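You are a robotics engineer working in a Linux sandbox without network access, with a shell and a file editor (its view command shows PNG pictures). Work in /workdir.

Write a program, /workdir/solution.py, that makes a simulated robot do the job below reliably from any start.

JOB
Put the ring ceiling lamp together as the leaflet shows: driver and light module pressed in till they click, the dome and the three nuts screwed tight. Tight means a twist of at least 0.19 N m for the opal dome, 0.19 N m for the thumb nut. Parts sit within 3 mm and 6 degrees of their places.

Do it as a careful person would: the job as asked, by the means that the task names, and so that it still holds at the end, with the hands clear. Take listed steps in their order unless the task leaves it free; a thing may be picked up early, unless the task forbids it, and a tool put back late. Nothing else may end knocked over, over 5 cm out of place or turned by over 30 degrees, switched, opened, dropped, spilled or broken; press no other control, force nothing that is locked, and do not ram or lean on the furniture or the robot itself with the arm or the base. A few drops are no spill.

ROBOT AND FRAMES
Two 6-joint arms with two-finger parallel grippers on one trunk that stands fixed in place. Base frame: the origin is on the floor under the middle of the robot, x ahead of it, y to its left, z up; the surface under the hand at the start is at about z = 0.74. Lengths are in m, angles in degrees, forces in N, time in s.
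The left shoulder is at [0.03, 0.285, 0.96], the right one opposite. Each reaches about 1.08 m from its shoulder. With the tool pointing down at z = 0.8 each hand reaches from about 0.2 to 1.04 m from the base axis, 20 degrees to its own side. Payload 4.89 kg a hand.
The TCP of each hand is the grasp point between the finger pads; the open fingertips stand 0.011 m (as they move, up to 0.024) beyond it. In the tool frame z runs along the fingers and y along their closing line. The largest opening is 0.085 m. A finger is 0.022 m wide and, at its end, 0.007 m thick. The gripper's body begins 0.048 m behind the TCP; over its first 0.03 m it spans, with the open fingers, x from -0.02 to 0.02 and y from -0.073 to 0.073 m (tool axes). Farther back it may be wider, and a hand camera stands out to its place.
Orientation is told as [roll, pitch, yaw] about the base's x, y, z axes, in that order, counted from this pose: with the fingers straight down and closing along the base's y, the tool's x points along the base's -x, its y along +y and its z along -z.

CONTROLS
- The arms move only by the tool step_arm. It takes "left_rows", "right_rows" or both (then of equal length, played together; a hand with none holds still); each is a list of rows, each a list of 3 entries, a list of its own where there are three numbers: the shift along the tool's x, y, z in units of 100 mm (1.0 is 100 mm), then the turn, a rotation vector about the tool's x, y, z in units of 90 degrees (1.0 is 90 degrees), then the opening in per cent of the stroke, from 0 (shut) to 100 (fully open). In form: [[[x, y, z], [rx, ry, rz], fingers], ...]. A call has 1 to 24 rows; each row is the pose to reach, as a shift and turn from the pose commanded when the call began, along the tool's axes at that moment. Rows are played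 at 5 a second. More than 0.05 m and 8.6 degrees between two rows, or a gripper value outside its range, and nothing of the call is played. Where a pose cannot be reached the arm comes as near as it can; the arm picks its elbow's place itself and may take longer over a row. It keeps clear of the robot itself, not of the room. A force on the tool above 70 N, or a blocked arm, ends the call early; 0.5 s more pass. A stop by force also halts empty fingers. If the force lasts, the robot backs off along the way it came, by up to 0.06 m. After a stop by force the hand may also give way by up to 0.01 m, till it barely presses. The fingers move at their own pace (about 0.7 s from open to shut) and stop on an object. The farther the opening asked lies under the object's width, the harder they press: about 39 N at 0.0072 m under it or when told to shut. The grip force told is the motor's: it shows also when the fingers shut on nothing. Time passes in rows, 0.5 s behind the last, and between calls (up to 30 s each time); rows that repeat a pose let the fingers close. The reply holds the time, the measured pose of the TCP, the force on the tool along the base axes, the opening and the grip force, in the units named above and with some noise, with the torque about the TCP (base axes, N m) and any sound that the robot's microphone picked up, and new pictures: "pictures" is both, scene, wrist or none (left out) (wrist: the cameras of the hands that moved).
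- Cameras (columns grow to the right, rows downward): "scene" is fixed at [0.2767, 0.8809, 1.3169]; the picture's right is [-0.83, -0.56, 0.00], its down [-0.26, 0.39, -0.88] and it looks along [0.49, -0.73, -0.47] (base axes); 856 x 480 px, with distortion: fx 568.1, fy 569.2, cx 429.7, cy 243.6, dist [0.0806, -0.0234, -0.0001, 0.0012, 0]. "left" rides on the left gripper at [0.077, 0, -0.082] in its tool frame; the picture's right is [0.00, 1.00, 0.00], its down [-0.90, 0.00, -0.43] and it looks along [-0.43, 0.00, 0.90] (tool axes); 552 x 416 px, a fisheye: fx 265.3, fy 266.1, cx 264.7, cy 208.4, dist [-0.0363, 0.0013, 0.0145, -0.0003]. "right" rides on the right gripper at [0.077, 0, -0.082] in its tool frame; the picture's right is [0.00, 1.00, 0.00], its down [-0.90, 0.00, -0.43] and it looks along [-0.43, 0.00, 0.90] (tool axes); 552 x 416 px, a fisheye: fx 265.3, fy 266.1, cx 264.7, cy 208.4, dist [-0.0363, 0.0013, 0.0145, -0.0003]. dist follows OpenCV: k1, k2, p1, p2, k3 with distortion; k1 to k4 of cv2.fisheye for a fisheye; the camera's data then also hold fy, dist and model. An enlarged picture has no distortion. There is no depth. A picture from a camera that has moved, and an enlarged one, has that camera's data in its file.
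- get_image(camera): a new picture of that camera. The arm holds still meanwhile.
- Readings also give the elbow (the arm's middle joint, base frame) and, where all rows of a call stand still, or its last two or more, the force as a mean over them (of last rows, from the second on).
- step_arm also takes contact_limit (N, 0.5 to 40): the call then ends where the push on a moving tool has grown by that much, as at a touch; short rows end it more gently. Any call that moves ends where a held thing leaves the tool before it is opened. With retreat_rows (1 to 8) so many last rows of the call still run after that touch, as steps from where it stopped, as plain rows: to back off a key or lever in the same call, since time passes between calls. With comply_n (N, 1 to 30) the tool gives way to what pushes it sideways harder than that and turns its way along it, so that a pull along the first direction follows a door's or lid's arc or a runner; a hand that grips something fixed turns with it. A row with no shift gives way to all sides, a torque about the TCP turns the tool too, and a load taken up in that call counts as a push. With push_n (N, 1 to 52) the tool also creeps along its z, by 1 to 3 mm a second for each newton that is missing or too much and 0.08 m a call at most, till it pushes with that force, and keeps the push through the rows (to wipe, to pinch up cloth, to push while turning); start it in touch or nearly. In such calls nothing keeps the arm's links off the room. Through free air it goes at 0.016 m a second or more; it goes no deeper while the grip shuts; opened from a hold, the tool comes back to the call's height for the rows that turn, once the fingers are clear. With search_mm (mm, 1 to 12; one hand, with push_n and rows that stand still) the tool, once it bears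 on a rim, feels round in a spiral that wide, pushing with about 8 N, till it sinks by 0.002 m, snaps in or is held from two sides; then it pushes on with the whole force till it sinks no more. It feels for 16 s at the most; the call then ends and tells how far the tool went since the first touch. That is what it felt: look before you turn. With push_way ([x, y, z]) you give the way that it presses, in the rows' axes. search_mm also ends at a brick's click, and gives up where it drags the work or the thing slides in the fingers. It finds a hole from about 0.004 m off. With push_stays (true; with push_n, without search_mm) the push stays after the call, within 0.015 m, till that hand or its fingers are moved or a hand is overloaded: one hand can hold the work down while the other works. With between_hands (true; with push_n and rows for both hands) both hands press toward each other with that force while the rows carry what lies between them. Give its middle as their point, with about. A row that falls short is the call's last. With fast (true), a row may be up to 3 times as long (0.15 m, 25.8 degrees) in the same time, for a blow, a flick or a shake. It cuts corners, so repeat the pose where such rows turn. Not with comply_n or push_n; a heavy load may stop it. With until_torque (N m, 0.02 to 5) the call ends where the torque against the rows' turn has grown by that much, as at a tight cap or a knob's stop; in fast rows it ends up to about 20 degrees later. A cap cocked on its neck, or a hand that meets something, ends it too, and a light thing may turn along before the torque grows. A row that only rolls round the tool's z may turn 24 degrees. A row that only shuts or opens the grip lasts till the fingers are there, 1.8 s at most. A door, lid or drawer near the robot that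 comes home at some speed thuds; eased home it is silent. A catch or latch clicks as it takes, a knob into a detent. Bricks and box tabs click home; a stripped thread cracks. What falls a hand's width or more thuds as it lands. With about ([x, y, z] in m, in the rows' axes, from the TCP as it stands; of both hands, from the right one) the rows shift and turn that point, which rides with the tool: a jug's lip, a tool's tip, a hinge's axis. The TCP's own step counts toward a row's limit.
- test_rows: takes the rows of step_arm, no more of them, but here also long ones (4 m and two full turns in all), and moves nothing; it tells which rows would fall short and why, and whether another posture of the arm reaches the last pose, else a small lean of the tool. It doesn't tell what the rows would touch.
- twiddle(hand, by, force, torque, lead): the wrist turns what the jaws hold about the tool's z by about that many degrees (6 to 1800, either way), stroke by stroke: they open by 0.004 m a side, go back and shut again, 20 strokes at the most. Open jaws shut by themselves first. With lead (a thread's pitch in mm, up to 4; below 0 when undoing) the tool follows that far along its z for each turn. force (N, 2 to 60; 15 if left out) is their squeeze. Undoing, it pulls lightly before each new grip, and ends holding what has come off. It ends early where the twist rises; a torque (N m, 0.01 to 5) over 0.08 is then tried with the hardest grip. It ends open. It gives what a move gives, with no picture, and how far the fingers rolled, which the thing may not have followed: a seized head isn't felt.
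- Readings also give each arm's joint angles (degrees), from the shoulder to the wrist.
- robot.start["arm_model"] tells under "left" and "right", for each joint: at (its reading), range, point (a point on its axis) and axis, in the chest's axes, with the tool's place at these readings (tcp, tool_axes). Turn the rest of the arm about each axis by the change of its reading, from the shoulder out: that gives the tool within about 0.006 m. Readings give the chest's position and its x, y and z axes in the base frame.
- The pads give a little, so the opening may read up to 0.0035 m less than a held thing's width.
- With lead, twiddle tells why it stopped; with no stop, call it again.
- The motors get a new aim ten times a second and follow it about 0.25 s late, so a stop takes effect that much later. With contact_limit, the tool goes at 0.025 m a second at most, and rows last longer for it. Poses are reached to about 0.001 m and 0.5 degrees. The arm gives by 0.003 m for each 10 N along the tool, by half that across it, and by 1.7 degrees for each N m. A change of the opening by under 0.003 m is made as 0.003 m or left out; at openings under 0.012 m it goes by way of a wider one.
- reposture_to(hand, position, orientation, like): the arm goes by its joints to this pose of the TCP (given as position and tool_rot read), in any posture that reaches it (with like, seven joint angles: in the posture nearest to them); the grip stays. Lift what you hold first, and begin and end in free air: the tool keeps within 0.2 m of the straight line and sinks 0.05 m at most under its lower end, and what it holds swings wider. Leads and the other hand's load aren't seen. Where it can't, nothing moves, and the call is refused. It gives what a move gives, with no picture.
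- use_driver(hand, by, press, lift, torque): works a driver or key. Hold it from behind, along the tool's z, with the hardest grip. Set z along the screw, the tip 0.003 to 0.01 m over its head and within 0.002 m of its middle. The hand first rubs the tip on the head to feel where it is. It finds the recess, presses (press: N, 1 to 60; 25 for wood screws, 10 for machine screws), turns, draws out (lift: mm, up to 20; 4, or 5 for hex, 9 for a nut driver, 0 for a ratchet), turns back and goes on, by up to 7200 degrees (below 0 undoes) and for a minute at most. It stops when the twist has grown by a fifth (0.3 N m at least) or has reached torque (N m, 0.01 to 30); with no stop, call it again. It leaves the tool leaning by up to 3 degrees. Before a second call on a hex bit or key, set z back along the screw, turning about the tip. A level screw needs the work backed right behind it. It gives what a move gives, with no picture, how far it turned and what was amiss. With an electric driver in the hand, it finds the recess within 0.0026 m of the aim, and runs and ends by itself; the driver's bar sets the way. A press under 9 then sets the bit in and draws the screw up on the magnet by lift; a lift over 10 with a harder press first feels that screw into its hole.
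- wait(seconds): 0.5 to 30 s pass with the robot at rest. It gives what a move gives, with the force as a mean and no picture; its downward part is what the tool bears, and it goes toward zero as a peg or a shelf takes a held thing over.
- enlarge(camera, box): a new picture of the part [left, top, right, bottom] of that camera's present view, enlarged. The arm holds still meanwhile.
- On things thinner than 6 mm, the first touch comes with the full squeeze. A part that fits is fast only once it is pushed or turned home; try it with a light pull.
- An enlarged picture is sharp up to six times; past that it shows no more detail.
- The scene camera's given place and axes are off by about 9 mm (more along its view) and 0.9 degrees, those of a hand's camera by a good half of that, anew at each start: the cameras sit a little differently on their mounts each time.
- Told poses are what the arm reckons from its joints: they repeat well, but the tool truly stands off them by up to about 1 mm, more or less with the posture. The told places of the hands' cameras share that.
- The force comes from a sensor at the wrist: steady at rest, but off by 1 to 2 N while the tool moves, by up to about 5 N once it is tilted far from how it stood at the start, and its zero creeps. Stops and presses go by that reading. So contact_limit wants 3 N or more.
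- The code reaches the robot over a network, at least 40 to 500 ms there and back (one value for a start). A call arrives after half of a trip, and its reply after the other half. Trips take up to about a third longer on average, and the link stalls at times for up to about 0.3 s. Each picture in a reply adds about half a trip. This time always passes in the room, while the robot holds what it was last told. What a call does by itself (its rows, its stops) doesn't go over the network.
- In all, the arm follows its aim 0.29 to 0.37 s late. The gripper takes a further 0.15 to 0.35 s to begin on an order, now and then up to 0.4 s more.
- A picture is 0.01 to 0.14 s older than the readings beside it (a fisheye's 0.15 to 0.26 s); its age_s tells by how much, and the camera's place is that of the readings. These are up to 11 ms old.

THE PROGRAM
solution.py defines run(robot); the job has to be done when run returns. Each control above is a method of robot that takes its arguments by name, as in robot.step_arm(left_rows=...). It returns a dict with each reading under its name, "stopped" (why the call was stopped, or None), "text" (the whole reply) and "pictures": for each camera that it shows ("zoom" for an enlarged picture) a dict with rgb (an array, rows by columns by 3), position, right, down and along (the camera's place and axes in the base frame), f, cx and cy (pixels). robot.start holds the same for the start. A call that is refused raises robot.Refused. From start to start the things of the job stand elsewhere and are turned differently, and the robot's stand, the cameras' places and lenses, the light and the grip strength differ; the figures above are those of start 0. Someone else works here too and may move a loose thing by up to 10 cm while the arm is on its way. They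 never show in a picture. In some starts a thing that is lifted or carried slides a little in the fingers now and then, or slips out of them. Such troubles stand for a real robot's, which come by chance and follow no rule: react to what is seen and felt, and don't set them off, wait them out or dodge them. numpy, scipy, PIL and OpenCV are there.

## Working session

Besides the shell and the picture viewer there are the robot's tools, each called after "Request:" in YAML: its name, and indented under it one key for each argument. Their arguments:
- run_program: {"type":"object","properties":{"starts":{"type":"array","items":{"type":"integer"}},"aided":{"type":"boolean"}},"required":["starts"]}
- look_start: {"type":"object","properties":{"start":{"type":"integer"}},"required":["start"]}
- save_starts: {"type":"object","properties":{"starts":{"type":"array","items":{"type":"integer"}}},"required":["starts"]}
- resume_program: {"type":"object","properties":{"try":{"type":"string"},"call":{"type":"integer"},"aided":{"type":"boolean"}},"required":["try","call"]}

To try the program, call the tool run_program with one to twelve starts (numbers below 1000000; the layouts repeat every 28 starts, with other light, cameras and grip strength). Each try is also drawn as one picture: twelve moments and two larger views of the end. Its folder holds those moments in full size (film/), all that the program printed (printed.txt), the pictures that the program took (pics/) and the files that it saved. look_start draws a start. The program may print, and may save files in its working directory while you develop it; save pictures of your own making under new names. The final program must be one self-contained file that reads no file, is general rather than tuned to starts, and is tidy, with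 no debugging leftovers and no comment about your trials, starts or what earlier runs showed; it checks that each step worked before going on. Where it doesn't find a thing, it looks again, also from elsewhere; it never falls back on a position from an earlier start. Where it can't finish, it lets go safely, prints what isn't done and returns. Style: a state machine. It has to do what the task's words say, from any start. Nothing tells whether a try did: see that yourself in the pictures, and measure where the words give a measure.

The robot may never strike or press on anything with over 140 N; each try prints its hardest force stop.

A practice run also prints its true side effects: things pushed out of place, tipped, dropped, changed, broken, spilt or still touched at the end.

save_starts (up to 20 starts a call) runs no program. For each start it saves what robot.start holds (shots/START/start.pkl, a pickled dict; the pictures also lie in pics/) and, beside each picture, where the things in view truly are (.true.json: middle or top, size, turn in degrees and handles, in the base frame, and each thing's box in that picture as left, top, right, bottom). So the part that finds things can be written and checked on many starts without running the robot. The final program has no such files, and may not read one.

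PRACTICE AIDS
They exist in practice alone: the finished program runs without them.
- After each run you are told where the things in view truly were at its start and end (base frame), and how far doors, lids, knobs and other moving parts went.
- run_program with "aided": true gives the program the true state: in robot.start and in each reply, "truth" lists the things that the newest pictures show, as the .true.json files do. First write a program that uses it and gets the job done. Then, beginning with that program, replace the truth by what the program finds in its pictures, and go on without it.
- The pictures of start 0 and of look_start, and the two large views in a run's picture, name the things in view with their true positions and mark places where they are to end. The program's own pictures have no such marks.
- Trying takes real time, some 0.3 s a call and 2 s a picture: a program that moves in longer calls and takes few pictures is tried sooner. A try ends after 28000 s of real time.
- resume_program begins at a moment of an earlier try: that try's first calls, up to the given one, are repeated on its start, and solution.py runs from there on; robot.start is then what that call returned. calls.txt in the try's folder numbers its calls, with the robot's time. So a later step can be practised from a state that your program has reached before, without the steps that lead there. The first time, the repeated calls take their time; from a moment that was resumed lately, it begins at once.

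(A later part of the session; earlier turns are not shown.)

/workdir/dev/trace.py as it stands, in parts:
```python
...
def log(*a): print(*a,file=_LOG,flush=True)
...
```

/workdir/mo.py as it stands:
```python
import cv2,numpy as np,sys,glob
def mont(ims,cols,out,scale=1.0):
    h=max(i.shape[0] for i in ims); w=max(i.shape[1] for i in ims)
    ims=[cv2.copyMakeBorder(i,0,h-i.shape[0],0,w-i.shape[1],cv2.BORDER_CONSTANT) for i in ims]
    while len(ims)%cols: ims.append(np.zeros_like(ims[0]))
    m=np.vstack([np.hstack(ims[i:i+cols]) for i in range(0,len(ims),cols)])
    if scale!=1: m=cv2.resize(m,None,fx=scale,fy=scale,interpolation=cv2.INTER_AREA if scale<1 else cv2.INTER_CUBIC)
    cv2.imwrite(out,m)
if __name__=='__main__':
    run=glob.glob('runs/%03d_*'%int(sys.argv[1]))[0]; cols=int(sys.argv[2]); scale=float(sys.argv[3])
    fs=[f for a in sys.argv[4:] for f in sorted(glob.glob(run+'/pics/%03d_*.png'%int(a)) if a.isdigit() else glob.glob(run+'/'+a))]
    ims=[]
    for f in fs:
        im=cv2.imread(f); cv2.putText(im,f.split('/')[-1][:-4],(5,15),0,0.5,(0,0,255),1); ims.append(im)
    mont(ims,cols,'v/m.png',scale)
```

Request:
run_program:
  starts: [0,1,2,4,5,6,7,8,9,10,11,12]
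  aided: true

```text
start 0: the program ran to its end; ended at 1569 s after 967 calls; force stops 0; side effects: none; picture: runs/018_start0/film.png
truly, at the start (base frame, m): lamp canopy middle [0.858, 0.103, 0.796], turned -90.0 degrees; cover plate middle [1.029, 0.33, 0.748], turned -92.0 degrees; small light ring middle [0.761, 0.463, 0.754], turned -18.0 degrees; large light ring middle [0.888, -0.315, 0.754], turned -59.0 degrees; spacer sleeve middle [0.875, 0.309, 0.753], turned -87.0 degrees; spacer sleeve middle [0.702, 0.079, 0.753], turned 159.0 degrees; spacer sleeve middle [0.628, 0.109, 0.753], turned -168.0 degrees; lamp driver middle [0.625, 0.191, 0.75], turned -15.0 degrees; light module middle [0.826, -0.041, 0.752], turned 120.0 degrees; opal dome middle [1.035, -0.047, 0.76], turned -82.0 degrees; thumb nut middle [0.626, -0.026, 0.749], turned -127.0 degrees; thumb nut middle [0.816, -0.105, 0.749], turned 85.0 degrees; thumb nut middle [0.67, 0.035, 0.749], turned 85.0 degrees
truly, at the end (base frame, m): lamp canopy middle [0.836, 0.128, 0.796], turned -74.0 degrees; cover plate middle [0.836, 0.127, 0.776], turned -74.0 degrees; small light ring middle [0.837, 0.128, 0.786], turned -74.0 degrees; large light ring middle [0.836, 0.128, 0.834], turned 46.0 degrees; spacer sleeve middle [0.789, 0.174, 0.807], turned -130.0 degrees; spacer sleeve middle [0.9, 0.146, 0.807], turned 162.0 degrees; spacer sleeve middle [0.82, 0.064, 0.807], turned 100.0 degrees; opal dome middle [0.836, 0.127, 0.793], turned -105.0 degrees; thumb nut middle [0.82, 0.064, 0.851], turned 16.0 degrees; thumb nut middle [0.789, 0.174, 0.851], turned -134.0 degrees; thumb nut middle [0.9, 0.145, 0.851], turned -136.0 degrees
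done 12 t1569 cpu43 survey3 draw_l1 look29 pick20 lower12 press2 set_do6 recove1

start 1: the program ran to its end; ended at 1373 s after 910 calls; force stops 0; side effects: none; picture: runs/018_start1/film.png
truly, at the start (base frame, m): lamp canopy middle [0.693, 0.139, 0.796], turned -91.0 degrees; cover plate middle [0.843, 0.368, 0.748], turned -88.0 degrees; small light ring middle [0.703, 0.579, 0.754], turned 90.0 degrees; large light ring middle [0.695, -0.274, 0.754], turned -158.0 degrees; spacer sleeve middle [0.906, 0.244, 0.753], turned 91.0 degrees; spacer sleeve middle [0.657, 0.292, 0.753], turned -136.0 degrees; spacer sleeve middle [0.604, 0.278, 0.753], turned 23.0 degrees; lamp driver middle [0.547, 0.068, 0.75], turned 69.0 degrees; light module middle [0.729, 0.006, 0.752], turned 86.0 degrees; opal dome middle [0.875, 0.068, 0.76], turned -80.0 degrees; thumb nut middle [0.598, -0.004, 0.749], turned -26.0 degrees; thumb nut middle [0.854, 0.138, 0.749], turned 100.0 degrees; thumb nut middle [0.764, -0.067, 0.749], turned 158.0 degrees
truly, at the end (base frame, m): lamp canopy middle [0.692, 0.14, 0.796], turned -90.0 degrees; cover plate middle [0.692, 0.139, 0.776], turned -90.0 degrees; small light ring middle [0.692, 0.14, 0.786], turned 30.0 degrees; large light ring middle [0.693, 0.14, 0.834], turned -90.0 degrees; spacer sleeve middle [0.758, 0.14, 0.807], turned 68.0 degrees; spacer sleeve middle [0.659, 0.082, 0.807], turned -9.0 degrees; spacer sleeve middle [0.659, 0.197, 0.807], turned -7.0 degrees; opal dome middle [0.692, 0.14, 0.793], turned -100.0 degrees; thumb nut middle [0.48, 0.079, 0.749], turned 67.0 degrees; thumb nut middle [0.758, 0.139, 0.851], turned -117.0 degrees; thumb nut middle [0.66, 0.197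, 0.851], turned -59.0 degrees
Not done: nut
done 11 t1373 cpu38 survey2 look22 pick19 lower19 press2 set_do6 recove1

start 2: the program ran to its end; ended at 1726 s after 1033 calls; force stops 0; side effects: none; picture: runs/018_start2/film.png
truly, at the start (base frame, m): lamp canopy middle [0.87, 0.104, 0.796], turned -89.0 degrees; cover plate middle [0.878, 0.306, 0.748], turned -94.0 degrees; small light ring middle [0.738, 0.551, 0.754], turned -17.0 degrees; large light ring middle [0.911, -0.251, 0.754], turned -94.0 degrees; spacer sleeve middle [0.751, 0.194, 0.753], turned 173.0 degrees; spacer sleeve middle [0.706, 0.312, 0.753], turned 22.0 degrees; spacer sleeve middle [0.645, 0.099, 0.753], turned 19.0 degrees; lamp driver middle [0.726, -0.071, 0.75], turned -172.0 degrees; light module middle [0.716, 0.032, 0.752], turned -158.0 degrees; opal dome middle [0.997, -0.038, 0.76], turned -156.0 degrees; thumb nut middle [0.826, -0.019, 0.749], turned -113.0 degrees; thumb nut middle [0.652, -0.121, 0.749], turned 24.0 degrees; thumb nut middle [0.743, 0.108, 0.749], turned 138.0 degrees
truly, at the end (base frame, m): lamp canopy middle [0.842, 0.141, 0.796], turned -70.0 degrees; cover plate middle [0.843, 0.14, 0.776], turned -70.0 degrees; small light ring middle [0.842, 0.142, 0.786], turned -70.0 degrees; large light ring middle [0.841, 0.142, 0.834], turned 170.0 degrees; spacer sleeve middle [0.904, 0.164, 0.807], turned -137.0 degrees; spacer sleeve middle [0.831, 0.076, 0.807], turned -77.0 degrees; spacer sleeve middle [0.792, 0.183, 0.807], turned -6.0 degrees; opal dome middle [0.842, 0.141, 0.793], turned -4.0 degrees; thumb nut middle [0.904, 0.164, 0.851], turned 66.0 degrees; thumb nut middle [0.638, -0.138, 0.752], turned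 -25.0 degrees; thumb nut middle [0.792, 0.184, 0.851], turned -69.0 degrees
Not done: nut
done 11 t1726 cpu47 survey5 look31 pick20 set_do7 draw_l2 lower15 press2 recove1

start 4: the program ran to its end; ended at 1278 s after 769 calls; force stops 0; side effects: none; picture: runs/018_start4/film.png
truly, at the start (base frame, m): lamp canopy middle [0.804, 0.052, 0.796], turned -96.0 degrees; cover plate middle [0.95, 0.253, 0.748], turned -86.0 degrees; small light ring middle [0.671, 0.432, 0.754], turned -64.0 degrees; large light ring middle [0.707, -0.365, 0.754], turned -53.0 degrees; spacer sleeve middle [0.673, 0.142, 0.753], turned 113.0 degrees; spacer sleeve middle [0.833, 0.29, 0.753], turned 76.0 degrees; spacer sleeve middle [0.881, 0.451, 0.753], turned 20.0 degrees; lamp driver middle [0.788, 0.231, 0.75], turned 30.0 degrees; light module middle [0.612, -0.021, 0.752], turned 164.0 degrees; opal dome middle [0.857, -0.109, 0.76], turned 7.0 degrees; thumb nut middle [0.588, 0.043, 0.749], turned -56.0 degrees; thumb nut middle [0.683, -0.086, 0.749], turned 94.0 degrees; thumb nut middle [0.977, 0.093, 0.749], turned -19.0 degrees
truly, at the end (base frame, m): lamp canopy middle [0.8, 0.06, 0.796], turned -91.0 degrees; cover plate middle [0.8, 0.059, 0.776], turned -90.0 degrees; small light ring middle [0.8, 0.06, 0.786], turned -91.0 degrees; large light ring middle [0.801, 0.06, 0.834], turned 29.0 degrees; spacer sleeve middle [0.866, 0.058, 0.807], turned 126.0 degrees; spacer sleeve middle [0.767, 0.003, 0.807], turned 134.0 degrees; spacer sleeve middle [0.768, 0.118, 0.807], turned -56.0 degrees; opal dome middle [0.8, 0.06, 0.793], turned -16.0 degrees; thumb nut middle [0.866, 0.059, 0.851], turned 62.0 degrees; thumb nut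 middle [0.768, 0.117, 0.851], turned 165.0 degrees; thumb nut middle [0.977, 0.093, 0.749], turned -19.0 degrees; leaflet middle [1.151, -0.118, 0.873], turned -87.0 degrees

    job.run()
    ~~~~~~~^^
  File "solution.py", line 1271, in run
    state = self.enter(state)
  File "solution.py", line 1790, in jenter
    nxt=enter(self,state); _S.setdefault('trail',[]).append((state.name,self.done))
  File "solution.py", line 1277, in enter
    return getattr(self, state.name.lower())()
           ~~~~~~~~~~~~~~~~~~~~~~~~~~~~~~~~~^^
  File "solution.py", line 1466, in look
    found = max((spot(view, shape, upright, 0.016, bench.others(thing, sure=True)) for shape in shapes),
                key=lambda guess: guess.share)
ValueError: max() iterable argument is empty

start 5: the program ran to its end; ended at 1342 s after 846 calls; force stops 0; side effects: none; picture: runs/018_start5/film.png
truly, at the start (base frame, m): lamp canopy middle [0.784, 0.029, 0.796], turned -93.0 degrees; cover plate middle [0.934, 0.255, 0.748], turned -97.0 degrees; small light ring middle [0.843, 0.395, 0.754], turned -103.0 degrees; large light ring middle [0.832, -0.356, 0.754], turned 35.0 degrees; spacer sleeve middle [0.643, -0.085, 0.753], turned 85.0 degrees; spacer sleeve middle [0.584, -0.021, 0.753], turned 116.0 degrees; spacer sleeve middle [0.835, -0.089, 0.753], turned -65.0 degrees; lamp driver middle [0.737, 0.159, 0.75], turned -5.0 degrees; light module middle [0.577, -0.079, 0.752], turned -25.0 degrees; opal dome middle [0.951, 0.057, 0.76], turned 43.0 degrees; thumb nut middle [0.799, -0.135, 0.749], turned 77.0 degrees; thumb nut middle [0.954, -0.136, 0.749], turned 23.0 degrees; thumb nut middle [0.904, -0.082, 0.749], turned 165.0 degrees
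truly, at the end (base frame, m): lamp canopy middle [0.785, 0.029, 0.796], turned -94.0 degrees; cover plate middle [0.784, 0.028, 0.776], turned -93.0 degrees; small light ring middle [0.784, 0.029, 0.786], turned -93.0 degrees; large light ring middle [0.785, 0.03, 0.834], turned 26.0 degrees; spacer sleeve middle [0.755, 0.088, 0.807], turned 50.0 degrees; spacer sleeve middle [0.749, -0.026, 0.807], turned -156.0 degrees; spacer sleeve middle [0.851, 0.025, 0.807], turned -56.0 degrees; opal dome middle [0.784, 0.029, 0.793], turned -12.0 degrees; thumb nut middle [0.85, 0.025, 0.851], turned -105.0 degrees; thumb nut middle [0.748, -0.026, 0.851], turned -153.0 degrees; thumb nut middle [0.755, 0.088, 0.851], turned -34.0 degrees
done 12 t1342 cpu29 survey1 look19 pick19 lower12 press2 set_do7

start 6: the program ran to its end; ended at 1158 s after 741 calls; force stops 0; side effects: none; picture: runs/018_start6/film.png
truly, at the start (base frame, m): lamp canopy middle [0.747, 0.167, 0.796], turned 3.0 degrees; cover plate middle [0.847, 0.373, 0.748], turned -90.0 degrees; small light ring middle [0.715, 0.621, 0.754], turned -1.0 degrees; large light ring middle [0.683, -0.194, 0.754], turned 174.0 degrees; spacer sleeve middle [0.574, 0.345, 0.753], turned -125.0 degrees; spacer sleeve middle [0.615, 0.405, 0.753], turned 23.0 degrees; spacer sleeve middle [0.874, 0.228, 0.753], turned 89.0 degrees; lamp driver middle [0.594, 0.104, 0.75], turned -159.0 degrees; light module middle [0.616, 0.184, 0.752], turned -77.0 degrees; opal dome middle [0.893, 0.119, 0.76], turned -28.0 degrees; thumb nut middle [0.531, 0.283, 0.749], turned -78.0 degrees; thumb nut middle [0.701, -0.011, 0.749], turned -95.0 degrees; thumb nut middle [0.654, 0.013, 0.749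], turned -58.0 degrees
truly, at the end (base frame, m): lamp canopy middle [0.747, 0.167, 0.796], turned 3.0 degrees; cover plate middle [0.746, 0.166, 0.776], turned -118.0 degrees; small light ring middle [0.746, 0.167, 0.786], turned 3.0 degrees; large light ring middle [0.746, 0.167, 0.834], turned -117.0 degrees; spacer sleeve middle [0.805, 0.137, 0.807], turned -152.0 degrees; spacer sleeve middle [0.692, 0.131, 0.807], turned 42.0 degrees; spacer sleeve middle [0.743, 0.233, 0.807], turned 2.0 degrees; opal dome middle [0.747, 0.167, 0.793], turned -123.0 degrees; thumb nut middle [0.806, 0.136, 0.851], turned 50.0 degrees; thumb nut middle [0.744, 0.233, 0.851], turned 59.0 degrees; thumb nut middle [0.691, 0.131, 0.851], turned 66.0 degrees
done 12 t1158 cpu27 survey1 look18 pick15 lower12 press2 set_do3

start 7: the program ran to its end; ended at 1531 s after 899 calls; force stops 0; side effects: none; picture: runs/018_start7/film.png
truly, at the start (base frame, m): lamp canopy middle [0.766, 0.113, 0.796], turned -87.0 degrees; cover plate middle [0.892, 0.475, 0.748], turned 23.0 degrees; small light ring middle [0.656, 0.388, 0.754], turned -95.0 degrees; large light ring middle [0.734, -0.302, 0.754], turned 98.0 degrees; spacer sleeve middle [0.581, 0.209, 0.753], turned 44.0 degrees; spacer sleeve middle [0.573, 0.16, 0.753], turned 17.0 degrees; spacer sleeve middle [0.825, -0.014, 0.753], turned -69.0 degrees; lamp driver middle [0.657, -0.068, 0.75], turned 82.0 degrees; light module middle [0.896, -0.047, 0.752], turned -88.0 degrees; opal dome middle [0.941, 0.031, 0.76], turned -114.0 degrees; thumb nut middle [0.952, -0.049, 0.749], turned 139.0 degrees; thumb nut middle [0.931, -0.153, 0.749], turned 93.0 degrees; thumb nut middle [0.536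, 0.064, 0.749], turned 167.0 degrees
truly, at the end (base frame, m): lamp canopy middle [0.766, 0.113, 0.796], turned -87.0 degrees; cover plate middle [0.767, 0.113, 0.776], turned 33.0 degrees; small light ring middle [0.766, 0.112, 0.786], turned -87.0 degrees; large light ring middle [0.766, 0.113, 0.834], turned 153.0 degrees; spacer sleeve middle [0.832, 0.116, 0.807], turned 2.0 degrees; spacer sleeve middle [0.736, 0.054, 0.807], turned 95.0 degrees; spacer sleeve middle [0.73, 0.168, 0.807], turned -55.0 degrees; opal dome middle [0.766, 0.112, 0.793], turned -163.0 degrees; thumb nut middle [0.73, 0.168, 0.851], turned -58.0 degrees; thumb nut middle [0.736, 0.054, 0.851], turned -99.0 degrees; thumb nut middle [0.832, 0.116, 0.851], turned -45.0 degrees
done 12 t1531 cpu33 survey2 look22 pick20 lower12 press2 set_do4 recove3

start 8: the program ran to its end; ended at 1188 s after 782 calls; force stops 0; side effects: none; picture: runs/018_start8/film.png
truly, at the start (base frame, m): lamp canopy middle [0.749, 0.16, 0.796], turned -89.0 degrees; cover plate middle [0.879, 0.36, 0.748], turned -80.0 degrees; small light ring middle [0.593, 0.538, 0.754], turned -102.0 degrees; large light ring middle [0.744, -0.227, 0.754], turned 93.0 degrees; spacer sleeve middle [0.555, 0.248, 0.753], turned -49.0 degrees; spacer sleeve middle [0.657, 0.368, 0.753], turned -43.0 degrees; spacer sleeve middle [0.722, 0.364, 0.753], turned -106.0 degrees; lamp driver middle [0.526, 0.11, 0.75], turned 35.0 degrees; light module middle [0.65, -0.041, 0.752], turned -89.0 degrees; opal dome middle [0.92, 0.18, 0.76], turned 178.0 degrees; thumb nut middle [0.938, 0.022, 0.749], turned -98.0 degrees; thumb nut middle [0.592, 0.203, 0.749], turned -4.0 degrees;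 thumb nut middle [0.608, 0.067, 0.749], turned -20.0 degrees
truly, at the end (base frame, m): lamp canopy middle [0.75, 0.16, 0.796], turned -89.0 degrees; cover plate middle [0.75, 0.159, 0.776], turned -88.0 degrees; small light ring middle [0.749, 0.16, 0.786], turned -88.0 degrees; large light ring middle [0.75, 0.16, 0.834], turned 151.0 degrees; spacer sleeve middle [0.715, 0.217, 0.807], turned -92.0 degrees; spacer sleeve middle [0.717, 0.102, 0.807], turned -8.0 degrees; spacer sleeve middle [0.816, 0.16, 0.807], turned -113.0 degrees; opal dome middle [0.75, 0.16, 0.793], turned 129.0 degrees; thumb nut middle [0.718, 0.102, 0.851], turned 64.0 degrees; thumb nut middle [0.715, 0.216, 0.851], turned 122.0 degrees; thumb nut middle [0.816, 0.161, 0.851], turned 78.0 degrees
done 12 t1188 cpu26 survey1 look17 pick17 lower12 press2 set_do4 recove1

start 9: the program ran to its end; ended at 462 s after 295 calls; force stops 0; side effects: none; picture: runs/018_start9/film.png
truly, at the start (base frame, m): lamp canopy middle [0.76, 0.041, 0.796], turned -87.0 degrees; cover plate middle [0.907, 0.29, 0.748], turned -77.0 degrees; small light ring middle [0.588, 0.41, 0.754], turned 149.0 degrees; large light ring middle [0.799, -0.336, 0.754], turned 9.0 degrees; spacer sleeve middle [0.637, 0.018, 0.753], turned -103.0 degrees; spacer sleeve middle [0.573, 0.012, 0.753], turned 12.0 degrees; spacer sleeve middle [0.733, -0.092, 0.753], turned -157.0 degrees; lamp driver middle [0.554, 0.173, 0.75], turned 150.0 degrees; light module middle [0.647, -0.096, 0.752], turned -162.0 degrees; opal dome middle [0.947, -0.105, 0.76], turned -32.0 degrees; thumb nut middle [0.884, -0.027, 0.749], turned 146.0 degrees; thumb nut middle [0.578, -0.152, 0.749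], turned 59.0 degrees; thumb nut middle [0.67, 0.173, 0.749], turned -134.0 degrees
truly, at the end (base frame, m): lamp canopy middle [0.76, 0.041, 0.796], turned -87.0 degrees; cover plate middle [0.76, 0.039, 0.776], turned -87.0 degrees; small light ring middle [0.588, 0.41, 0.754], turned 149.0 degrees; large light ring middle [0.799, -0.336, 0.754], turned 9.0 degrees; spacer sleeve middle [0.637, 0.018, 0.753], turned -103.0 degrees; spacer sleeve middle [0.573, 0.012, 0.753], turned 12.0 degrees; spacer sleeve middle [0.733, -0.092, 0.753], turned -157.0 degrees; light module middle [0.76, 0.04, 0.783], turned -130.0 degrees; opal dome middle [0.947, -0.105, 0.76], turned -32.0 degrees; thumb nut middle [0.884, -0.027, 0.749], turned 146.0 degrees; thumb nut middle [0.578, -0.152, 0.749], turned 59.0 degrees; thumb nut middle [0.67, 0.173, 0.749], turned -134.0 degrees
Not done: dome, small ring, sleeve, sleeve, sleeve, large ring, nut, nut, nut
done 3 t462 cpu24 survey1 look33 pick5 lower3 press2

start 10: the program ran to its end; ended at 1507 s after 955 calls; force stops 0; side effects: none; picture: runs/018_start10/film.png
truly, at the start (base frame, m): lamp canopy middle [0.701, 0.173, 0.796], turned 95.0 degrees; cover plate middle [0.953, 0.319, 0.748], turned -99.0 degrees; small light ring middle [0.739, 0.446, 0.754], turned -90.0 degrees; large light ring middle [0.654, -0.264, 0.754], turned -69.0 degrees; spacer sleeve middle [0.659, 0.038, 0.753], turned -171.0 degrees; spacer sleeve middle [0.902, 0.156, 0.753], turned 151.0 degrees; spacer sleeve middle [0.582, 0.268, 0.753], turned -94.0 degrees; lamp driver middle [0.581, 0.357, 0.75], turned 89.0 degrees; light module middle [0.54, 0.144, 0.752], turned 77.0 degrees; opal dome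 middle [0.894, -0.065, 0.76], turned 78.0 degrees; thumb nut middle [0.757, -0.018, 0.749], turned -118.0 degrees; thumb nut middle [0.487, 0.074, 0.749], turned 82.0 degrees; thumb nut middle [0.917, 0.109, 0.749], turned 78.0 degrees
truly, at the end (base frame, m): lamp canopy middle [0.701, 0.173, 0.796], turned 95.0 degrees; cover plate middle [0.7, 0.172, 0.776], turned -144.0 degrees; small light ring middle [0.701, 0.172, 0.786], turned -145.0 degrees; large light ring middle [0.702, 0.172, 0.834], turned -24.0 degrees; spacer sleeve middle [0.728, 0.232, 0.807], turned -3.0 degrees; spacer sleeve middle [0.739, 0.119, 0.807], turned 127.0 degrees; spacer sleeve middle [0.636, 0.166, 0.807], turned -73.0 degrees; opal dome middle [0.701, 0.173, 0.793], turned 52.0 degrees; thumb nut middle [0.716, 0.005, 0.752], turned 133.0 degrees; thumb nut middle [0.739, 0.119, 0.851], turned -128.0 degrees; thumb nut middle [0.635, 0.166, 0.851], turned -135.0 degrees
Not done: nut
done 11 t1507 cpu51 survey5 look39 pick28 lower11 press2 set_do3 recove1

start 11: the program ran to its end; ended at 1471 s after 807 calls; force stops 0; side effects: none; picture: runs/018_start11/film.png
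truly, at the start (base frame, m): lamp canopy middle [0.729, 0.057, 0.796], turned -95.0 degrees; cover plate middle [0.9, 0.249, 0.748], turned -90.0 degrees; small light ring middle [0.712, 0.516, 0.754], turned 117.0 degrees; large light ring middle [0.656, -0.335, 0.754], turned -158.0 degrees; spacer sleeve middle [0.579, 0.322, 0.753], turned -176.0 degrees; spacer sleeve middle [0.837, -0.061, 0.753], turned 110.0 degrees; spacer sleeve middle [0.611, 0.17, 0.753], turned 172.0 degrees; lamp driver middle [0.928, 0.053, 0.75], turned -100.0 degrees; light module middle [0.552, -0.025, 0.752], turned 81.0 degrees; opal dome middle [0.922, -0.063, 0.76], turned 86.0 degrees; thumb nut middle [0.946, -0.152, 0.749], turned -161.0 degrees; thumb nut middle [0.862, 0.084, 0.749], turned -55.0 degrees; thumb nut middle [0.533, -0.086, 0.749], turned 131.0 degrees
truly, at the end (base frame, m): lamp canopy middle [0.73, 0.057, 0.796], turned -95.0 degrees; cover plate middle [0.73, 0.056, 0.776], turned -95.0 degrees; small light ring middle [0.73, 0.057, 0.786], turned 145.0 degrees; large light ring middle [0.729, 0.057, 0.834], turned -95.0 degrees; spacer sleeve middle [0.692, 0.003, 0.807], turned -122.0 degrees; spacer sleeve middle [0.796, 0.051, 0.807], turned 134.0 degrees; spacer sleeve middle [0.702, 0.118, 0.807], turned 122.0 degrees; opal dome middle [0.73, 0.057, 0.793], turned 60.0 degrees; thumb nut middle [0.692, 0.003, 0.851], turned -1.0 degrees; thumb nut middle [0.795, 0.051, 0.851], turned 73.0 degrees; thumb nut middle [0.702, 0.117, 0.851], turned -80.0 degrees
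done 12 t1471 cpu26 survey1 look17 pick17 set_do5 lower12 press2

start 12: the program ran to its end; ended at 210 s after 113 calls; force stops 0; side effects: none; picture: runs/018_start12/film.png
truly, at the start (base frame, m): lamp canopy middle [0.688, 0.152, 0.796], turned -90.0 degrees; cover plate middle [0.887, 0.373, 0.748], turned -91.0 degrees; small light ring middle [0.588, 0.542, 0.754], turned -163.0 degrees; large light ring middle [0.699, -0.232, 0.754], turned -35.0 degrees; spacer sleeve middle [0.495, 0.319, 0.753], turned 72.0 degrees; spacer sleeve middle [0.74, 0.319, 0.753], turned 118.0 degrees; spacer sleeve middle [0.571, 0.085, 0.753], turned 130.0 degrees; lamp driver middle [0.634, 0.313, 0.75], turned 63.0 degrees; light module middle [0.554, 0.239, 0.752], turned -33.0 degrees; opal dome middle [0.853, 0.054, 0.76], turned -5.0 degrees; thumb nut middle [0.543, 0.011, 0.749], turned -113.0 degrees; thumb nut middle [0.823, 0.237, 0.749], turned 35.0 degrees; thumb nut middle [0.74, 0.024, 0.749], turned 110.0 degrees
truly, at the end (base frame, m): lamp canopy middle [0.688, 0.152, 0.796], turned -90.0 degrees; cover plate middle [0.887, 0.373, 0.748], turned -91.0 degrees; small light ring middle [0.588, 0.542, 0.754], turned -163.0 degrees; large light ring middle [0.699, -0.232, 0.754], turned -35.0 degrees; spacer sleeve middle [0.495, 0.319, 0.753], turned 72.0 degrees; spacer sleeve middle [0.74, 0.319, 0.753], turned 118.0 degrees; spacer sleeve middle [0.571, 0.085, 0.753], turned 130.0 degrees; lamp driver middle [0.634, 0.313, 0.75], turned 63.0 degrees; light module middle [0.554, 0.239, 0.752], turned -33.0 degrees; opal dome middle [0.853, 0.054, 0.76], turned -5.0 degrees; thumb nut middle [0.543, 0.011, 0.749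], turned -113.0 degrees; thumb nut middle [0.823, 0.237, 0.749], turned 35.0 degrees; thumb nut middle [0.74, 0.024, 0.749], turned 110.0 degrees
Not done: driver, cover plate, light module, dome, small ring, sleeve, sleeve, sleeve, large ring, nut, nut, nut
done 0 t210 cpu25 survey4
```

```bash
cd /workdir; for s in 0 1 2 4 5 6 7 8 9 10 11; do grep -B3 "RECOVER" runs/018_start$s/log.txt | grep -v "^     f\|lamp (" | cut -c1-175 | sed "s/^/$s: /"; done
```

```text
0:      grasp ('right', '(816.5 -417.3 772.1 l0.0,-0.0 y-35.2)', 0.011, False, 'roll -26 stretch 0.648')
0:      c531 r  p[817.3, -416.5, 817.1] F[-0.8, 0.1, -0.2] T[-0.02, -0.1, 0.0] w0.0 g28 row 4 (right hand): the held thing left the tool 
0: c531 t836 cpu29 RECOVER large ring w0.0
1:      grasp ('left', '(578.9 -41.8 769.0 l0.0,-0.0 y-70.1)', 0.025, True, 'roll -39 stretch 0.585')
1:      c544 l  p[579.2, -41.2, 813.6] F[-0.2, 0.8, -0.3] T[-0.11, -0.03, -0.01] w0.0 g23 row 4: the held thing left the tool 
1: c544 t821 cpu23 RECOVER nut w0.0
2:      grasp ('left', '(651.9 -120.6 769.0 l0.0,-0.0 y-35.4)', 0.025, True, 'roll -2 stretch 0.693')
2:      c867 l  p[652.6, -120.6, 813.4] F[-0.2, 0.2, 0.5] T[-0.07, -0.02, -0.01] w0.0 g21 row 4: the held thing left the tool 
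2: c867 t1430 cpu33 RECOVER nut w0.0
7:      grasp ('left', '(824.1 -13.4 773.8 l0.0,-0.0 y14.6)', 0.018, False, 'roll 36 stretch 0.771')
7:      c273 l  p[824.2, -12.9, 817.8] F[-0.2, -0.6, -0.3] T[0.09, -0.03, 0.0] w0.0 g18 row 4: the held thing left the tool 
7: c273 t449 cpu13 RECOVER small ring w0.0
7: --
7:      grasp ('left', '(572.9 160.1 773.8 l0.0,-0.0 y-14.9)', 0.018, True, 'roll -1 stretch 0.464')
7:      c361 l  p[573.1, 160.3, 818.5] F[-0.2, 0.0, -0.4] T[0.0, 0.0, -0.01] w0.0 g19 row 4: the held thing left the tool 
7: c361 t582 cpu16 RECOVER sleeve w0.0
7: --
7:      grasp ('left', '(664.0 -99.4 773.7 l0.0,-0.0 y12.6)', 0.011, True, 'roll 44 stretch 0.689')
7:      c466 l  p[663.2, -101.6, 818.5] F[0.8, -0.7, -1.3] T[0.1, 0.13, 0.0] w0.0 g19 row 4: the held thing left the tool 
7: c466 t761 cpu21 RECOVER large ring w0.0
8:      grasp ('left', '(656.6 367.7 772.8 l0.0,-0.0 y14.6)', 0.018, True, 'roll 7 stretch 0.488')
8:      c313 l  p[656.4, 367.1, 818.2] F[0.1, 0.4, -0.8] T[-0.05, 0.01, -0.03] w0.0 g24 row 4: the held thing left the tool 
8: c313 t464 cpu14 RECOVER sleeve w0.0
10: c487 t746 cpu21 ALIGN nut w24.8
10:      c488 l  p[756.5, -17.3, 902.6] F[0.2, 0.9, 0.0] T[-0.13, 0.02, -0.01] w0.0 g20 row 4: the held thing left the tool 
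10: c488 t748 cpu21 RECOVER nut w0.0
```

```bash
cd /workdir && awk '/^c544 .*RECOVER/,/^c600 /' runs/018_start1/log.txt | grep "spot nut\|spot sleeve\|held\|grasp" | head -8 | cut -c1-140; grep "spot_held nut\|con8\|con6" runs/018_start1/log.txt | tail -12 | cut -c1-170;  awk '/^c867 .*RECOVER/,0' runs/018_start2/log.txt | grep "spot nut\|spot sleeve" | head -6 | cut -c1-120;  awk '/^c488 .*RECOVER/,0' runs/018_start10/log.txt | grep "spot nut\|spot sleeve" | head -6 | cut -c1-120
```

```text
     f113 pic554 spot nut (764.6 -67.4 740.3 l-0.0,-0.0 y8.4) sh 0.93 n 72
     grasp ('left', '(764.6 -67.4 769.1 l0.0,-0.0 y-21.6)', 0.025, True, 'roll 5 stretch 0.749')
     f114 pic557 spot nut (764.8 -67.8 740.1 l-0.0,-0.0 y8.7) sh 0.94 n 72
     f115 pic563 spot_held nut (764.9 -68.2 785.4 l-0.2,-0.0 y8.8) sh 0.96 n 45 held (-0.4 -0.2 28.9 l0.2,-0.2 y-30.4)
     f116 pic567 spot_held nut (658.7 196.0 882.1 l0.3,-0.1 y165.4) sh 0.96 n 45 held (-0.2 -0.2 28.5 l0.2,-0.1 y-30.4)
     f118 pic572 spot_held nut (659.8 196.9 860.4 l0.6,-0.1 y165.5) sh 0.96 n 45 held (-0.3 -0.2 28.6 l0.4,-0.3 y-30.4)
     f120 pic637 spot nut (659.0 196.6 843.1 l0.1,0.1 y-89.1) sh 0.67 n 72
     f121 pic672 spot nut (530.0 -68.5 740.1 l-0.0,-0.0 y21.7) sh 0.79 n 72
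     f152 pic819 spot_held nut (479.8 80.2 760.7 l0.1,0.5 y175.1) sh 0.85 n 41 held (-0.5 -0.3 30.6 l-0.4,-2.7 y-39.7)
     f156 pic843 spot_held nut (479.2 79.6 784.5 l-0.5,-0.7 y8.7) sh 0.86 n 42 held (-0.3 -0.3 29.4 l0.3,-0.9 y-44.4)
     f157 pic847 spot_held nut (659.0 81.7 881.2 l1.2,0.7 y179.6) sh 0.86 n 42 held (-0.3 -0.3 29.3 l0.3,-1.5 y-44.5)
     f159 pic852 spot_held nut (659.5 82.6 860.7 l1.4,1.0 y179.7) sh 0.86 n 42 held (-0.3 -0.3 29.3 l0.2,-1.9 y-44.6)
     c856 l con6 p[659.9, 83.0, 880.7] F[-0.3, 1.0, 0.5] T[-0.17, -0.1, -0.01] w24.0 g28 row 5: CONTACT 
     f160 pic860 spot_held nut (659.4 82.8 880.9 l1.7,1.3 y-179.6) sh 0.86 n 43 held (-0.6 -0.2 29.5 l0.2,-2.2 y-44.8)
     f162 pic865 spot_held nut (659.9 82.6 859.9 l0.0,0.3 y-179.5) sh 0.86 n 43 held (-0.7 -0.3 29.5 l0.2,-2.6 y-44.9)
     c868 l con6 p[658.8, 83.1, 880.8] F[-0.8, 0.7, 1.4] T[-0.12, -0.11, 0.0] w23.1 g28 row 5: CONTACT 
     f163 pic872 spot_held nut (480.2 80.1 760.4 l0.2,0.3 y-179.0) sh 0.93 n 40 held (-0.4 -0.3 29.7 l0.2,-2.9 y-45.4)
     f167 pic894 spot_held nut (478.9 79.4 784.5 l-0.6,-0.7 y9.0) sh 0.84 n 43 held (-0.5 -0.3 29.7 l0.1,-1.1 y-44.9)
     f168 pic898 spot_held nut (658.8 81.5 880.7 l0.7,0.7 y-179.3) sh 0.90 n 39 held (-0.6 -0.3 29.8 l0.2,-1.4 y-45.6)
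     f170 pic902 spot_held nut (479.6 80.0 760.8 l0.2,0.0 y-178.7) sh 0.90 n 39 held (-0.7 -0.3 30.0 l0.2,-1.7 y-46.2)
     f161 pic908 spot nut (637.1 -139.2 740.2 l-0.0,-0.0 y22.7) sh 0.31 n 72
     f162 pic912 spot nut (637.5 -138.6 740.2 l-0.0,-0.0 y-1.2) sh 0.44 n 72
     f163 pic947 spot nut (636.7 -139.2 740.2 l0.0,-0.0 y8.2) sh 0.29 n 72
     f164 pic951 spot nut (637.6 -138.3 740.2 l0.0,-0.0 y16.9) sh 0.44 n 72
     f165 pic988 spot nut (637.1 -139.6 740.2 l0.0,-0.0 y7.3) sh 0.28 n 72
     f166 pic992 spot nut (637.4 -138.5 740.2 l0.0,-0.0 y15.7) sh 0.40 n 72
     f105 pic494 spot nut (634.0 166.6 843.4 l0.1,-0.1 y109.6) sh 0.21 n 72
     f106 pic498 spot nut (916.8 109.2 740.2 l-0.0,-0.0 y16.1) sh 0.97 n 72
     f107 pic501 spot nut (916.4 109.0 740.0 l-0.0,0.0 y17.6) sh 1.00 n 72
     f110 pic523 spot nut (760.6 -40.1 740.3 l-0.0,-0.0 y16.6) sh 0.92 n 72
     f111 pic526 spot nut (761.1 -40.2 740.2 l-0.0,-0.0 y18.1) sh 0.97 n 72
     f117 pic616 spot nut (634.3 166.0 840.7 l-0.6,-0.0 y97.0) sh 0.96 n 72
```

```bash
cd /workdir && cut -c1-420 runs/018_start12/log.txt | head -12; awk '/CHOOSE dome/,0' runs/018_start9/log.txt | head -24 | cut -c1-150
```

```text
c0 t0 cpu0 SURVEY driver w85.1
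     things small ring(588,548 q1.4) light module(553,227 q0.3) driver(637,307 q0.4) sleeve(491,314 q0.3) sleeve(568,72 q0.2) canopy(688,151 q1.3) cover plate(884,375 q1.5) sleeve(733,317 q0.4) nut(819,231 q0.5) dome(853,56 q0.4) driver(935,203 q-0.6) driver(1129,-267 q-0.7) nut(733,26 q0.5) large ring(702,-232 q1.4) driver(966,59 q-0.6) nut(539,20 q0.5)
c13 t21 cpu3 CALIBRATE driver w85.1
     f001 pic16 spot canopy (684.3 151.9 745.5 l-0.0,-0.1 y33.1) sh 0.39 n 337
c16 t26 cpu4 SURVEY driver w85.1
     things small ring(588,548 q1.4) driver(637,307 q0.4) driver(935,203 q-0.6) nut(733,26 q0.5) nut(539,20 q0.5) sleeve(491,312 q0.4) sleeve(570,70 q0.2) sleeve(733,317 q0.5) canopy(680,169 q1.4) dome(852,55 q0.5) large ring(699,-233 q1.4) sleeve(568,96 q0.3) sleeve(744,338 q0.1) light module(557,248 q0.3) cover plate(882,382 q1.5) nut(817,240 q0.6) driver(953,51 q-0.5) driver(1096,438 q-0.9)
c44 t78 cpu10 CALIBRATE driver w85.1
     f002 pic48 spot canopy (690.1 150.1 745.9 l-0.0,-0.0 y-87.3) sh 0.38 n 325
c48 t86 cpu11 SURVEY driver w85.1
     things driver(935,203 q-0.6) nut(733,26 q0.5) nut(539,20 q0.5) sleeve(491,312 q0.4) sleeve(570,70 q0.2) sleeve(733,317 q0.5) sleeve(568,96 q0.3) cover plate(882,382 q1.5) nut(817,240 q0.6) small ring(589,549 q1.5) light module(558,249 q0.5) driver(643,325 q0.5) canopy(683,148 q1.4) driver(1113,122 q-0.7) dome(847,54 q0.4) driver(940,46 q-0.5) dome(1059,340 q-0.6) large ring(695,-236 q1.5)
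c76 t137 cpu17 CALIBRATE driver w85.1
     f003 pic80 spot canopy (690.8 150.1 743.8 l-0.6,-0.7 y-98.9) sh 0.36 n 332
c140 t213 cpu9 CHOOSE dome w85.0
c140 t213 cpu9 LOOK dome w85.0 [dome (964.8 -128.0 740.0 l0.0,0.0 y0.0)]
     f036 pic144 spot dome (953.9 -111.0 741.8 l-0.0,0.0 y-0.1) sh 0.20 n 90
c144 t216 cpu9 CHOOSE dome w85.0
c144 t216 cpu9 LOOK dome w85.0 [dome (964.8 -128.0 740.0 l0.0,0.0 y0.0)]
     f037 pic148 spot dome (957.8 -110.3 741.8 l-0.0,0.0 y-0.8) sh 0.18 n 90
c148 t221 cpu10 CHOOSE dome w85.0
c148 t221 cpu10 LOOK dome w85.0 [driver (1027.5 -42.5 740.0 l0.0,0.0 y90.0)]
     f038 pic152 spot dome (1042.4 -35.5 741.8 l-0.0,0.0 y-0.1) sh 0.44 n 90
c152 t225 cpu10 CHOOSE dome w85.0
c152 t225 cpu10 LOOK dome w85.0 [driver (1064.1 146.8 740.0 l0.0,0.0 y15.0)]
     f039 pic156 spot dome (1063.3 131.8 741.7 l0.0,0.0 y-1.0) sh 0.31 n 90
c156 t229 cpu11 CHOOSE dome w85.0
c156 t229 cpu11 LOOK dome w85.0 [dome (1198.9 19.2 741.8 l0.0,0.0 y0.0)]
     f040 pic160 spot dome (1191.2 12.5 741.8 l-0.0,-0.0 y0.3) sh 0.31 n 90
c160 t232 cpu11 CHOOSE dome w85.0
c160 t232 cpu11 LOOK dome w85.0 [dome (1183.5 -188.8 741.8 l0.0,0.0 y0.0)]
c163 t237 cpu12 CHOOSE dome w85.0
c163 t237 cpu12 LOOK dome w85.0 [dome (1167.4 -251.3 741.8 l0.0,0.0 y0.0)]
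     f041 pic167 spot dome (1174.5 -267.0 741.7 l-0.0,0.0 y-0.2) sh 0.33 n 90
c167 t240 cpu12 CHOOSE dome w85.0
c167 t240 cpu12 LOOK dome w85.0 [dome (1114.5 44.5 741.8 l0.0,0.0 y0.0)]
     f042 pic171 spot dome (1106.9 46.6 741.8 l-0.0,-0.0 y-0.4) sh 0.37 n 90
c171 t244 cpu12 CHOOSE dome w85.0
```

```bash
cd /workdir && grep -n "cal \|things" runs/018_start9/log.txt | cut -c1-500; sed -n 13,20p runs/018_start12/log.txt | cut -c1-140; python3 - <<'EOF'
import cv2
from mo import mont
r=lambda s,f: cv2.imread('runs/018_start%d/%s'%(s,f))
mont([r(12,'f001.jpg'),r(12,'f002.jpg'),r(9,'f036.jpg'),r(1,'f121.jpg'),r(2,'f161.jpg'),r(2,'f162.jpg')],3,'v/m.png',0.8)
EOF
```

```text
2:     things small ring(603,408 q1.4) driver(566,159 q0.3) cover plate(918,285 q1.5) nut(676,164 q0.4) dome(965,-128 q0.2) driver(1027,-43 q-0.5) nut(580,-163 q0.4) sleeve(739,-104 q0.3) nut(894,-39 q0.4) canopy(766,32 q1.4) large ring(810,-355 q1.3) light module(655,-109 q0.4) driver(1064,147 q-0.8) sleeve(579,4 q0.3) sleeve(644,9 q0.3)
5:     cal [ 0.9 -7.3 -0.2] [0.63 0.18 0.26] canopy (760.1 39.5 741.8 l-0.1,-0.1 y-87.7) sh 0.90 n 998
8:     cal [ 0.7  2.5 -8.3] [-0.48  0.19  0.3 ] large ring (799.4 -337.4 741.6 l-0.0,0.1 y8.3) sh 0.69 n 695
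c80 t146 cpu18 SURVEY driver w85.1
     things driver(935,203 q-0.6) nut(539,20 q0.5) sleeve(491,312 q0.4) sleeve(570,70 q0.2) sleeve(733,317 q0.5) sleeve(568,96 q0.3) nut(817
c108 t197 cpu24 CALIBRATE driver w85.1
     f004 pic112 spot canopy (691.3 149.9 743.8 l-0.4,-0.9 y-99.4) sh 0.31 n 334
c112 t205 cpu25 FINISH driver w85.1
```

View /workdir/v/m.png

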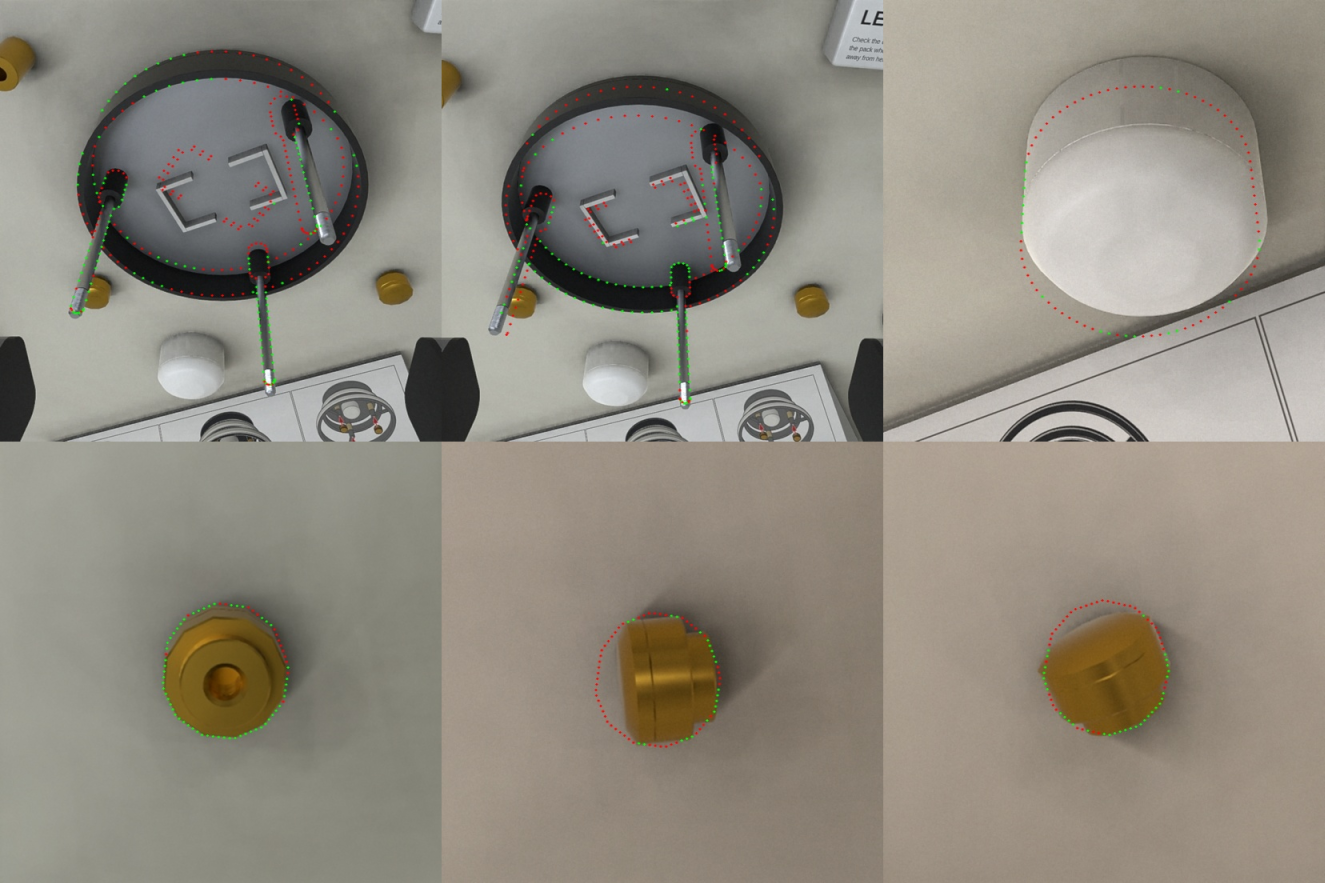

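```bash
cd /workdir && cat > sl.py <<'EOF'
import re,sys,glob,numpy as np
for f in sorted(glob.glob('runs/%s_*/log.txt'%sys.argv[1])):
    prev=None; st=''
    for l in open(f):
        if l[0]=='c': 
            st=l.split()[3]
            if st in('PICK',): prev=None
        m=re.search(r'pic(\d+) spot_held (.*?) \(.*sh (\S+) .*held \((\S+) (\S+) (\S+) l(\S+),(\S+) y(\S+)\)',l)
        if m:
            v=np.array(m.groups()[3:],float); sh=float(m.group(3))
            if sh<.7 or prev is not None and (np.abs(v-prev)[:3].max()>1.6 or np.abs(v-prev)[3:5].max()>2) or prev is None and np.abs(v[3:5]).max()>2 and np.abs(v[3:5]).max()<4.5:
                print(f.split('/')[1][4:],st,m.group(1),m.group(2),sh,v if prev is None else 'd %s'%(v-prev).round(1))
            prev=v
EOF
python3 sl.py 018 | head -40; for s in 7 8; do grep -A14 "RECOVER" runs/018_start$s/log.txt | grep "RECOVER\|spot sleeve\|spot large" | cut -c1-100; done
```

```text
start0 SET_DOWN 105 cover plate 0.66 d [ 1.3 -0.1  3.1 -0.3  0.1  0.5]
start0 ALIGN 402 small ring 0.69 d [ 0.2  0.3  3.7 -0.8  0.   1. ]
start0 LOWER 411 small ring 0.65 d [ 0.   0.  -0.1 -0.1 -0.1  0.2]
start0 ALIGN 604 large ring 0.76 d [ 0.2  0.7 13.9 -1.9  0.   0.4]
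start0 LOWER 609 large ring 0.64 d [-0.1  0.2  0.1 -0.2  0.   0.4]
start0 LOWER 613 large ring 0.69 d [-0.2  0.1  0.1 -0.1 -0.1 -0.4]
start1 ALIGN 393 large ring 0.78 d [ 0.1  0.3  3.8 -0.7  0.1  0.1]
start1 ALIGN 741 nut 0.86 d [ 0.2  0.1  3.2  0.1  0.1 -0.5]
start10 PICK 218 dome 0.68 [-2.3 -1.4 27.8  0.1  0.3 15.8]
start10 SET_DOWN 221 dome 1.0 d [ 2.1 -0.5 -4.1 -0.7 -0.7 -0.3]
start2 ALIGN 220 cover plate 0.91 d [ 0.1  0.   5.1 -0.2 -0.5  1.1]
start2 ALIGN 318 dome 1.0 d [ 2.7  0.  -8.7  0.   7.7  0.2]
start2 LOWER 367 dome 1.0 d [ 0.7  0.1 -2.8  0.1 -1.1 -0.1]
start2 ALIGN 463 small ring 0.64 d [ 0.2  0.2 -0.3 -0.3  0.1  0.2]
start2 LOWER 468 small ring 0.61 d [0.  0.  0.1 0.  0.  0.1]
start2 LOWER 472 small ring 0.66 d [-0.   0.   0.1 -0.2 -0.2 -0.1]
start5 PICK 455 nut 0.95 [  0.7   0.4  27.4   0.1   4.4 -25.4]
start5 SET_DOWN 482 large ring 0.92 d [-0.2 -0.9 11.8  1.8 -0.4  0. ]
start7 PICK 124 light module 0.98 [ 1.1  1.1 30.8 -0.2  4.2 16.2]
start7 SET_DOWN 127 light module 0.98 d [ 0.1 -0.1  1.7  0.2  0.1 -0.3]
start7 SET_DOWN 658 nut 0.71 d [1.6 0.1 2.1 0.1 0.1 0.2]
start8 ALIGN 54 driver 1.0 d [ 0.5  0.   2.6 -0.2  1.2 -0.1]
start8 PICK 156 dome 0.91 [  0.7   0.1  26.6  -0.2   4.2 -14.2]
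c273 t449 cpu13 RECOVER small ring w0.0
c361 t582 cpu16 RECOVER sleeve w0.0
     f079 pic371 spot sleeve (953.8 -46.5 741.5 l-0.0,-0.0 y-0.3) sh 0.33 n 80
     f081 pic375 spot sleeve (825.7 -13.4 741.6 l0.0,0.0 y0.1) sh 0.99 n 80
     f083 pic378 spot sleeve (826.2 -13.6 741.7 l0.0,0.0 y0.5) sh 0.97 n 80
c466 t761 cpu21 RECOVER large ring w0.0
     f106 pic505 spot large ring (684.9 -222.7 740.9 l0.0,0.0 y94.9) sh 0.93 n 228
     f107 pic508 spot large ring (685.1 -224.1 740.7 l0.0,0.0 y94.9) sh 0.94 n 226
c313 t464 cpu14 RECOVER sleeve w0.0
     f070 pic323 spot sleeve (554.9 248.7 740.6 l0.0,0.0 y0.3) sh 0.97 n 80
     f072 pic326 spot sleeve (555.0 248.4 740.7 l0.0,0.1 y-0.0) sh 0.97 n 80
```

```bash
cd /workdir && awk '/^c2[89][0-9] .*ALIGN dome/,/TURN/' runs/018_start2/log.txt | grep -v "spot lamp" | cut -c1-150 | head -40; grep -B1 -A6 "DRAW_LAMP" runs/018_start2/log.txt | grep "DRAW\|  lamp (\| l con" | cut -c1-120
```

```text
c84 t138 cpu7 DRAW_LAMP driver w33.9
     lamp (841.0 137.9 740.2 l0.0,0.0 y-67.1)
c435 t730 cpu19 DRAW_LAMP small ring w85.1
     lamp (842.0 141.8 740.2 l0.0,0.0 y-69.9)
```

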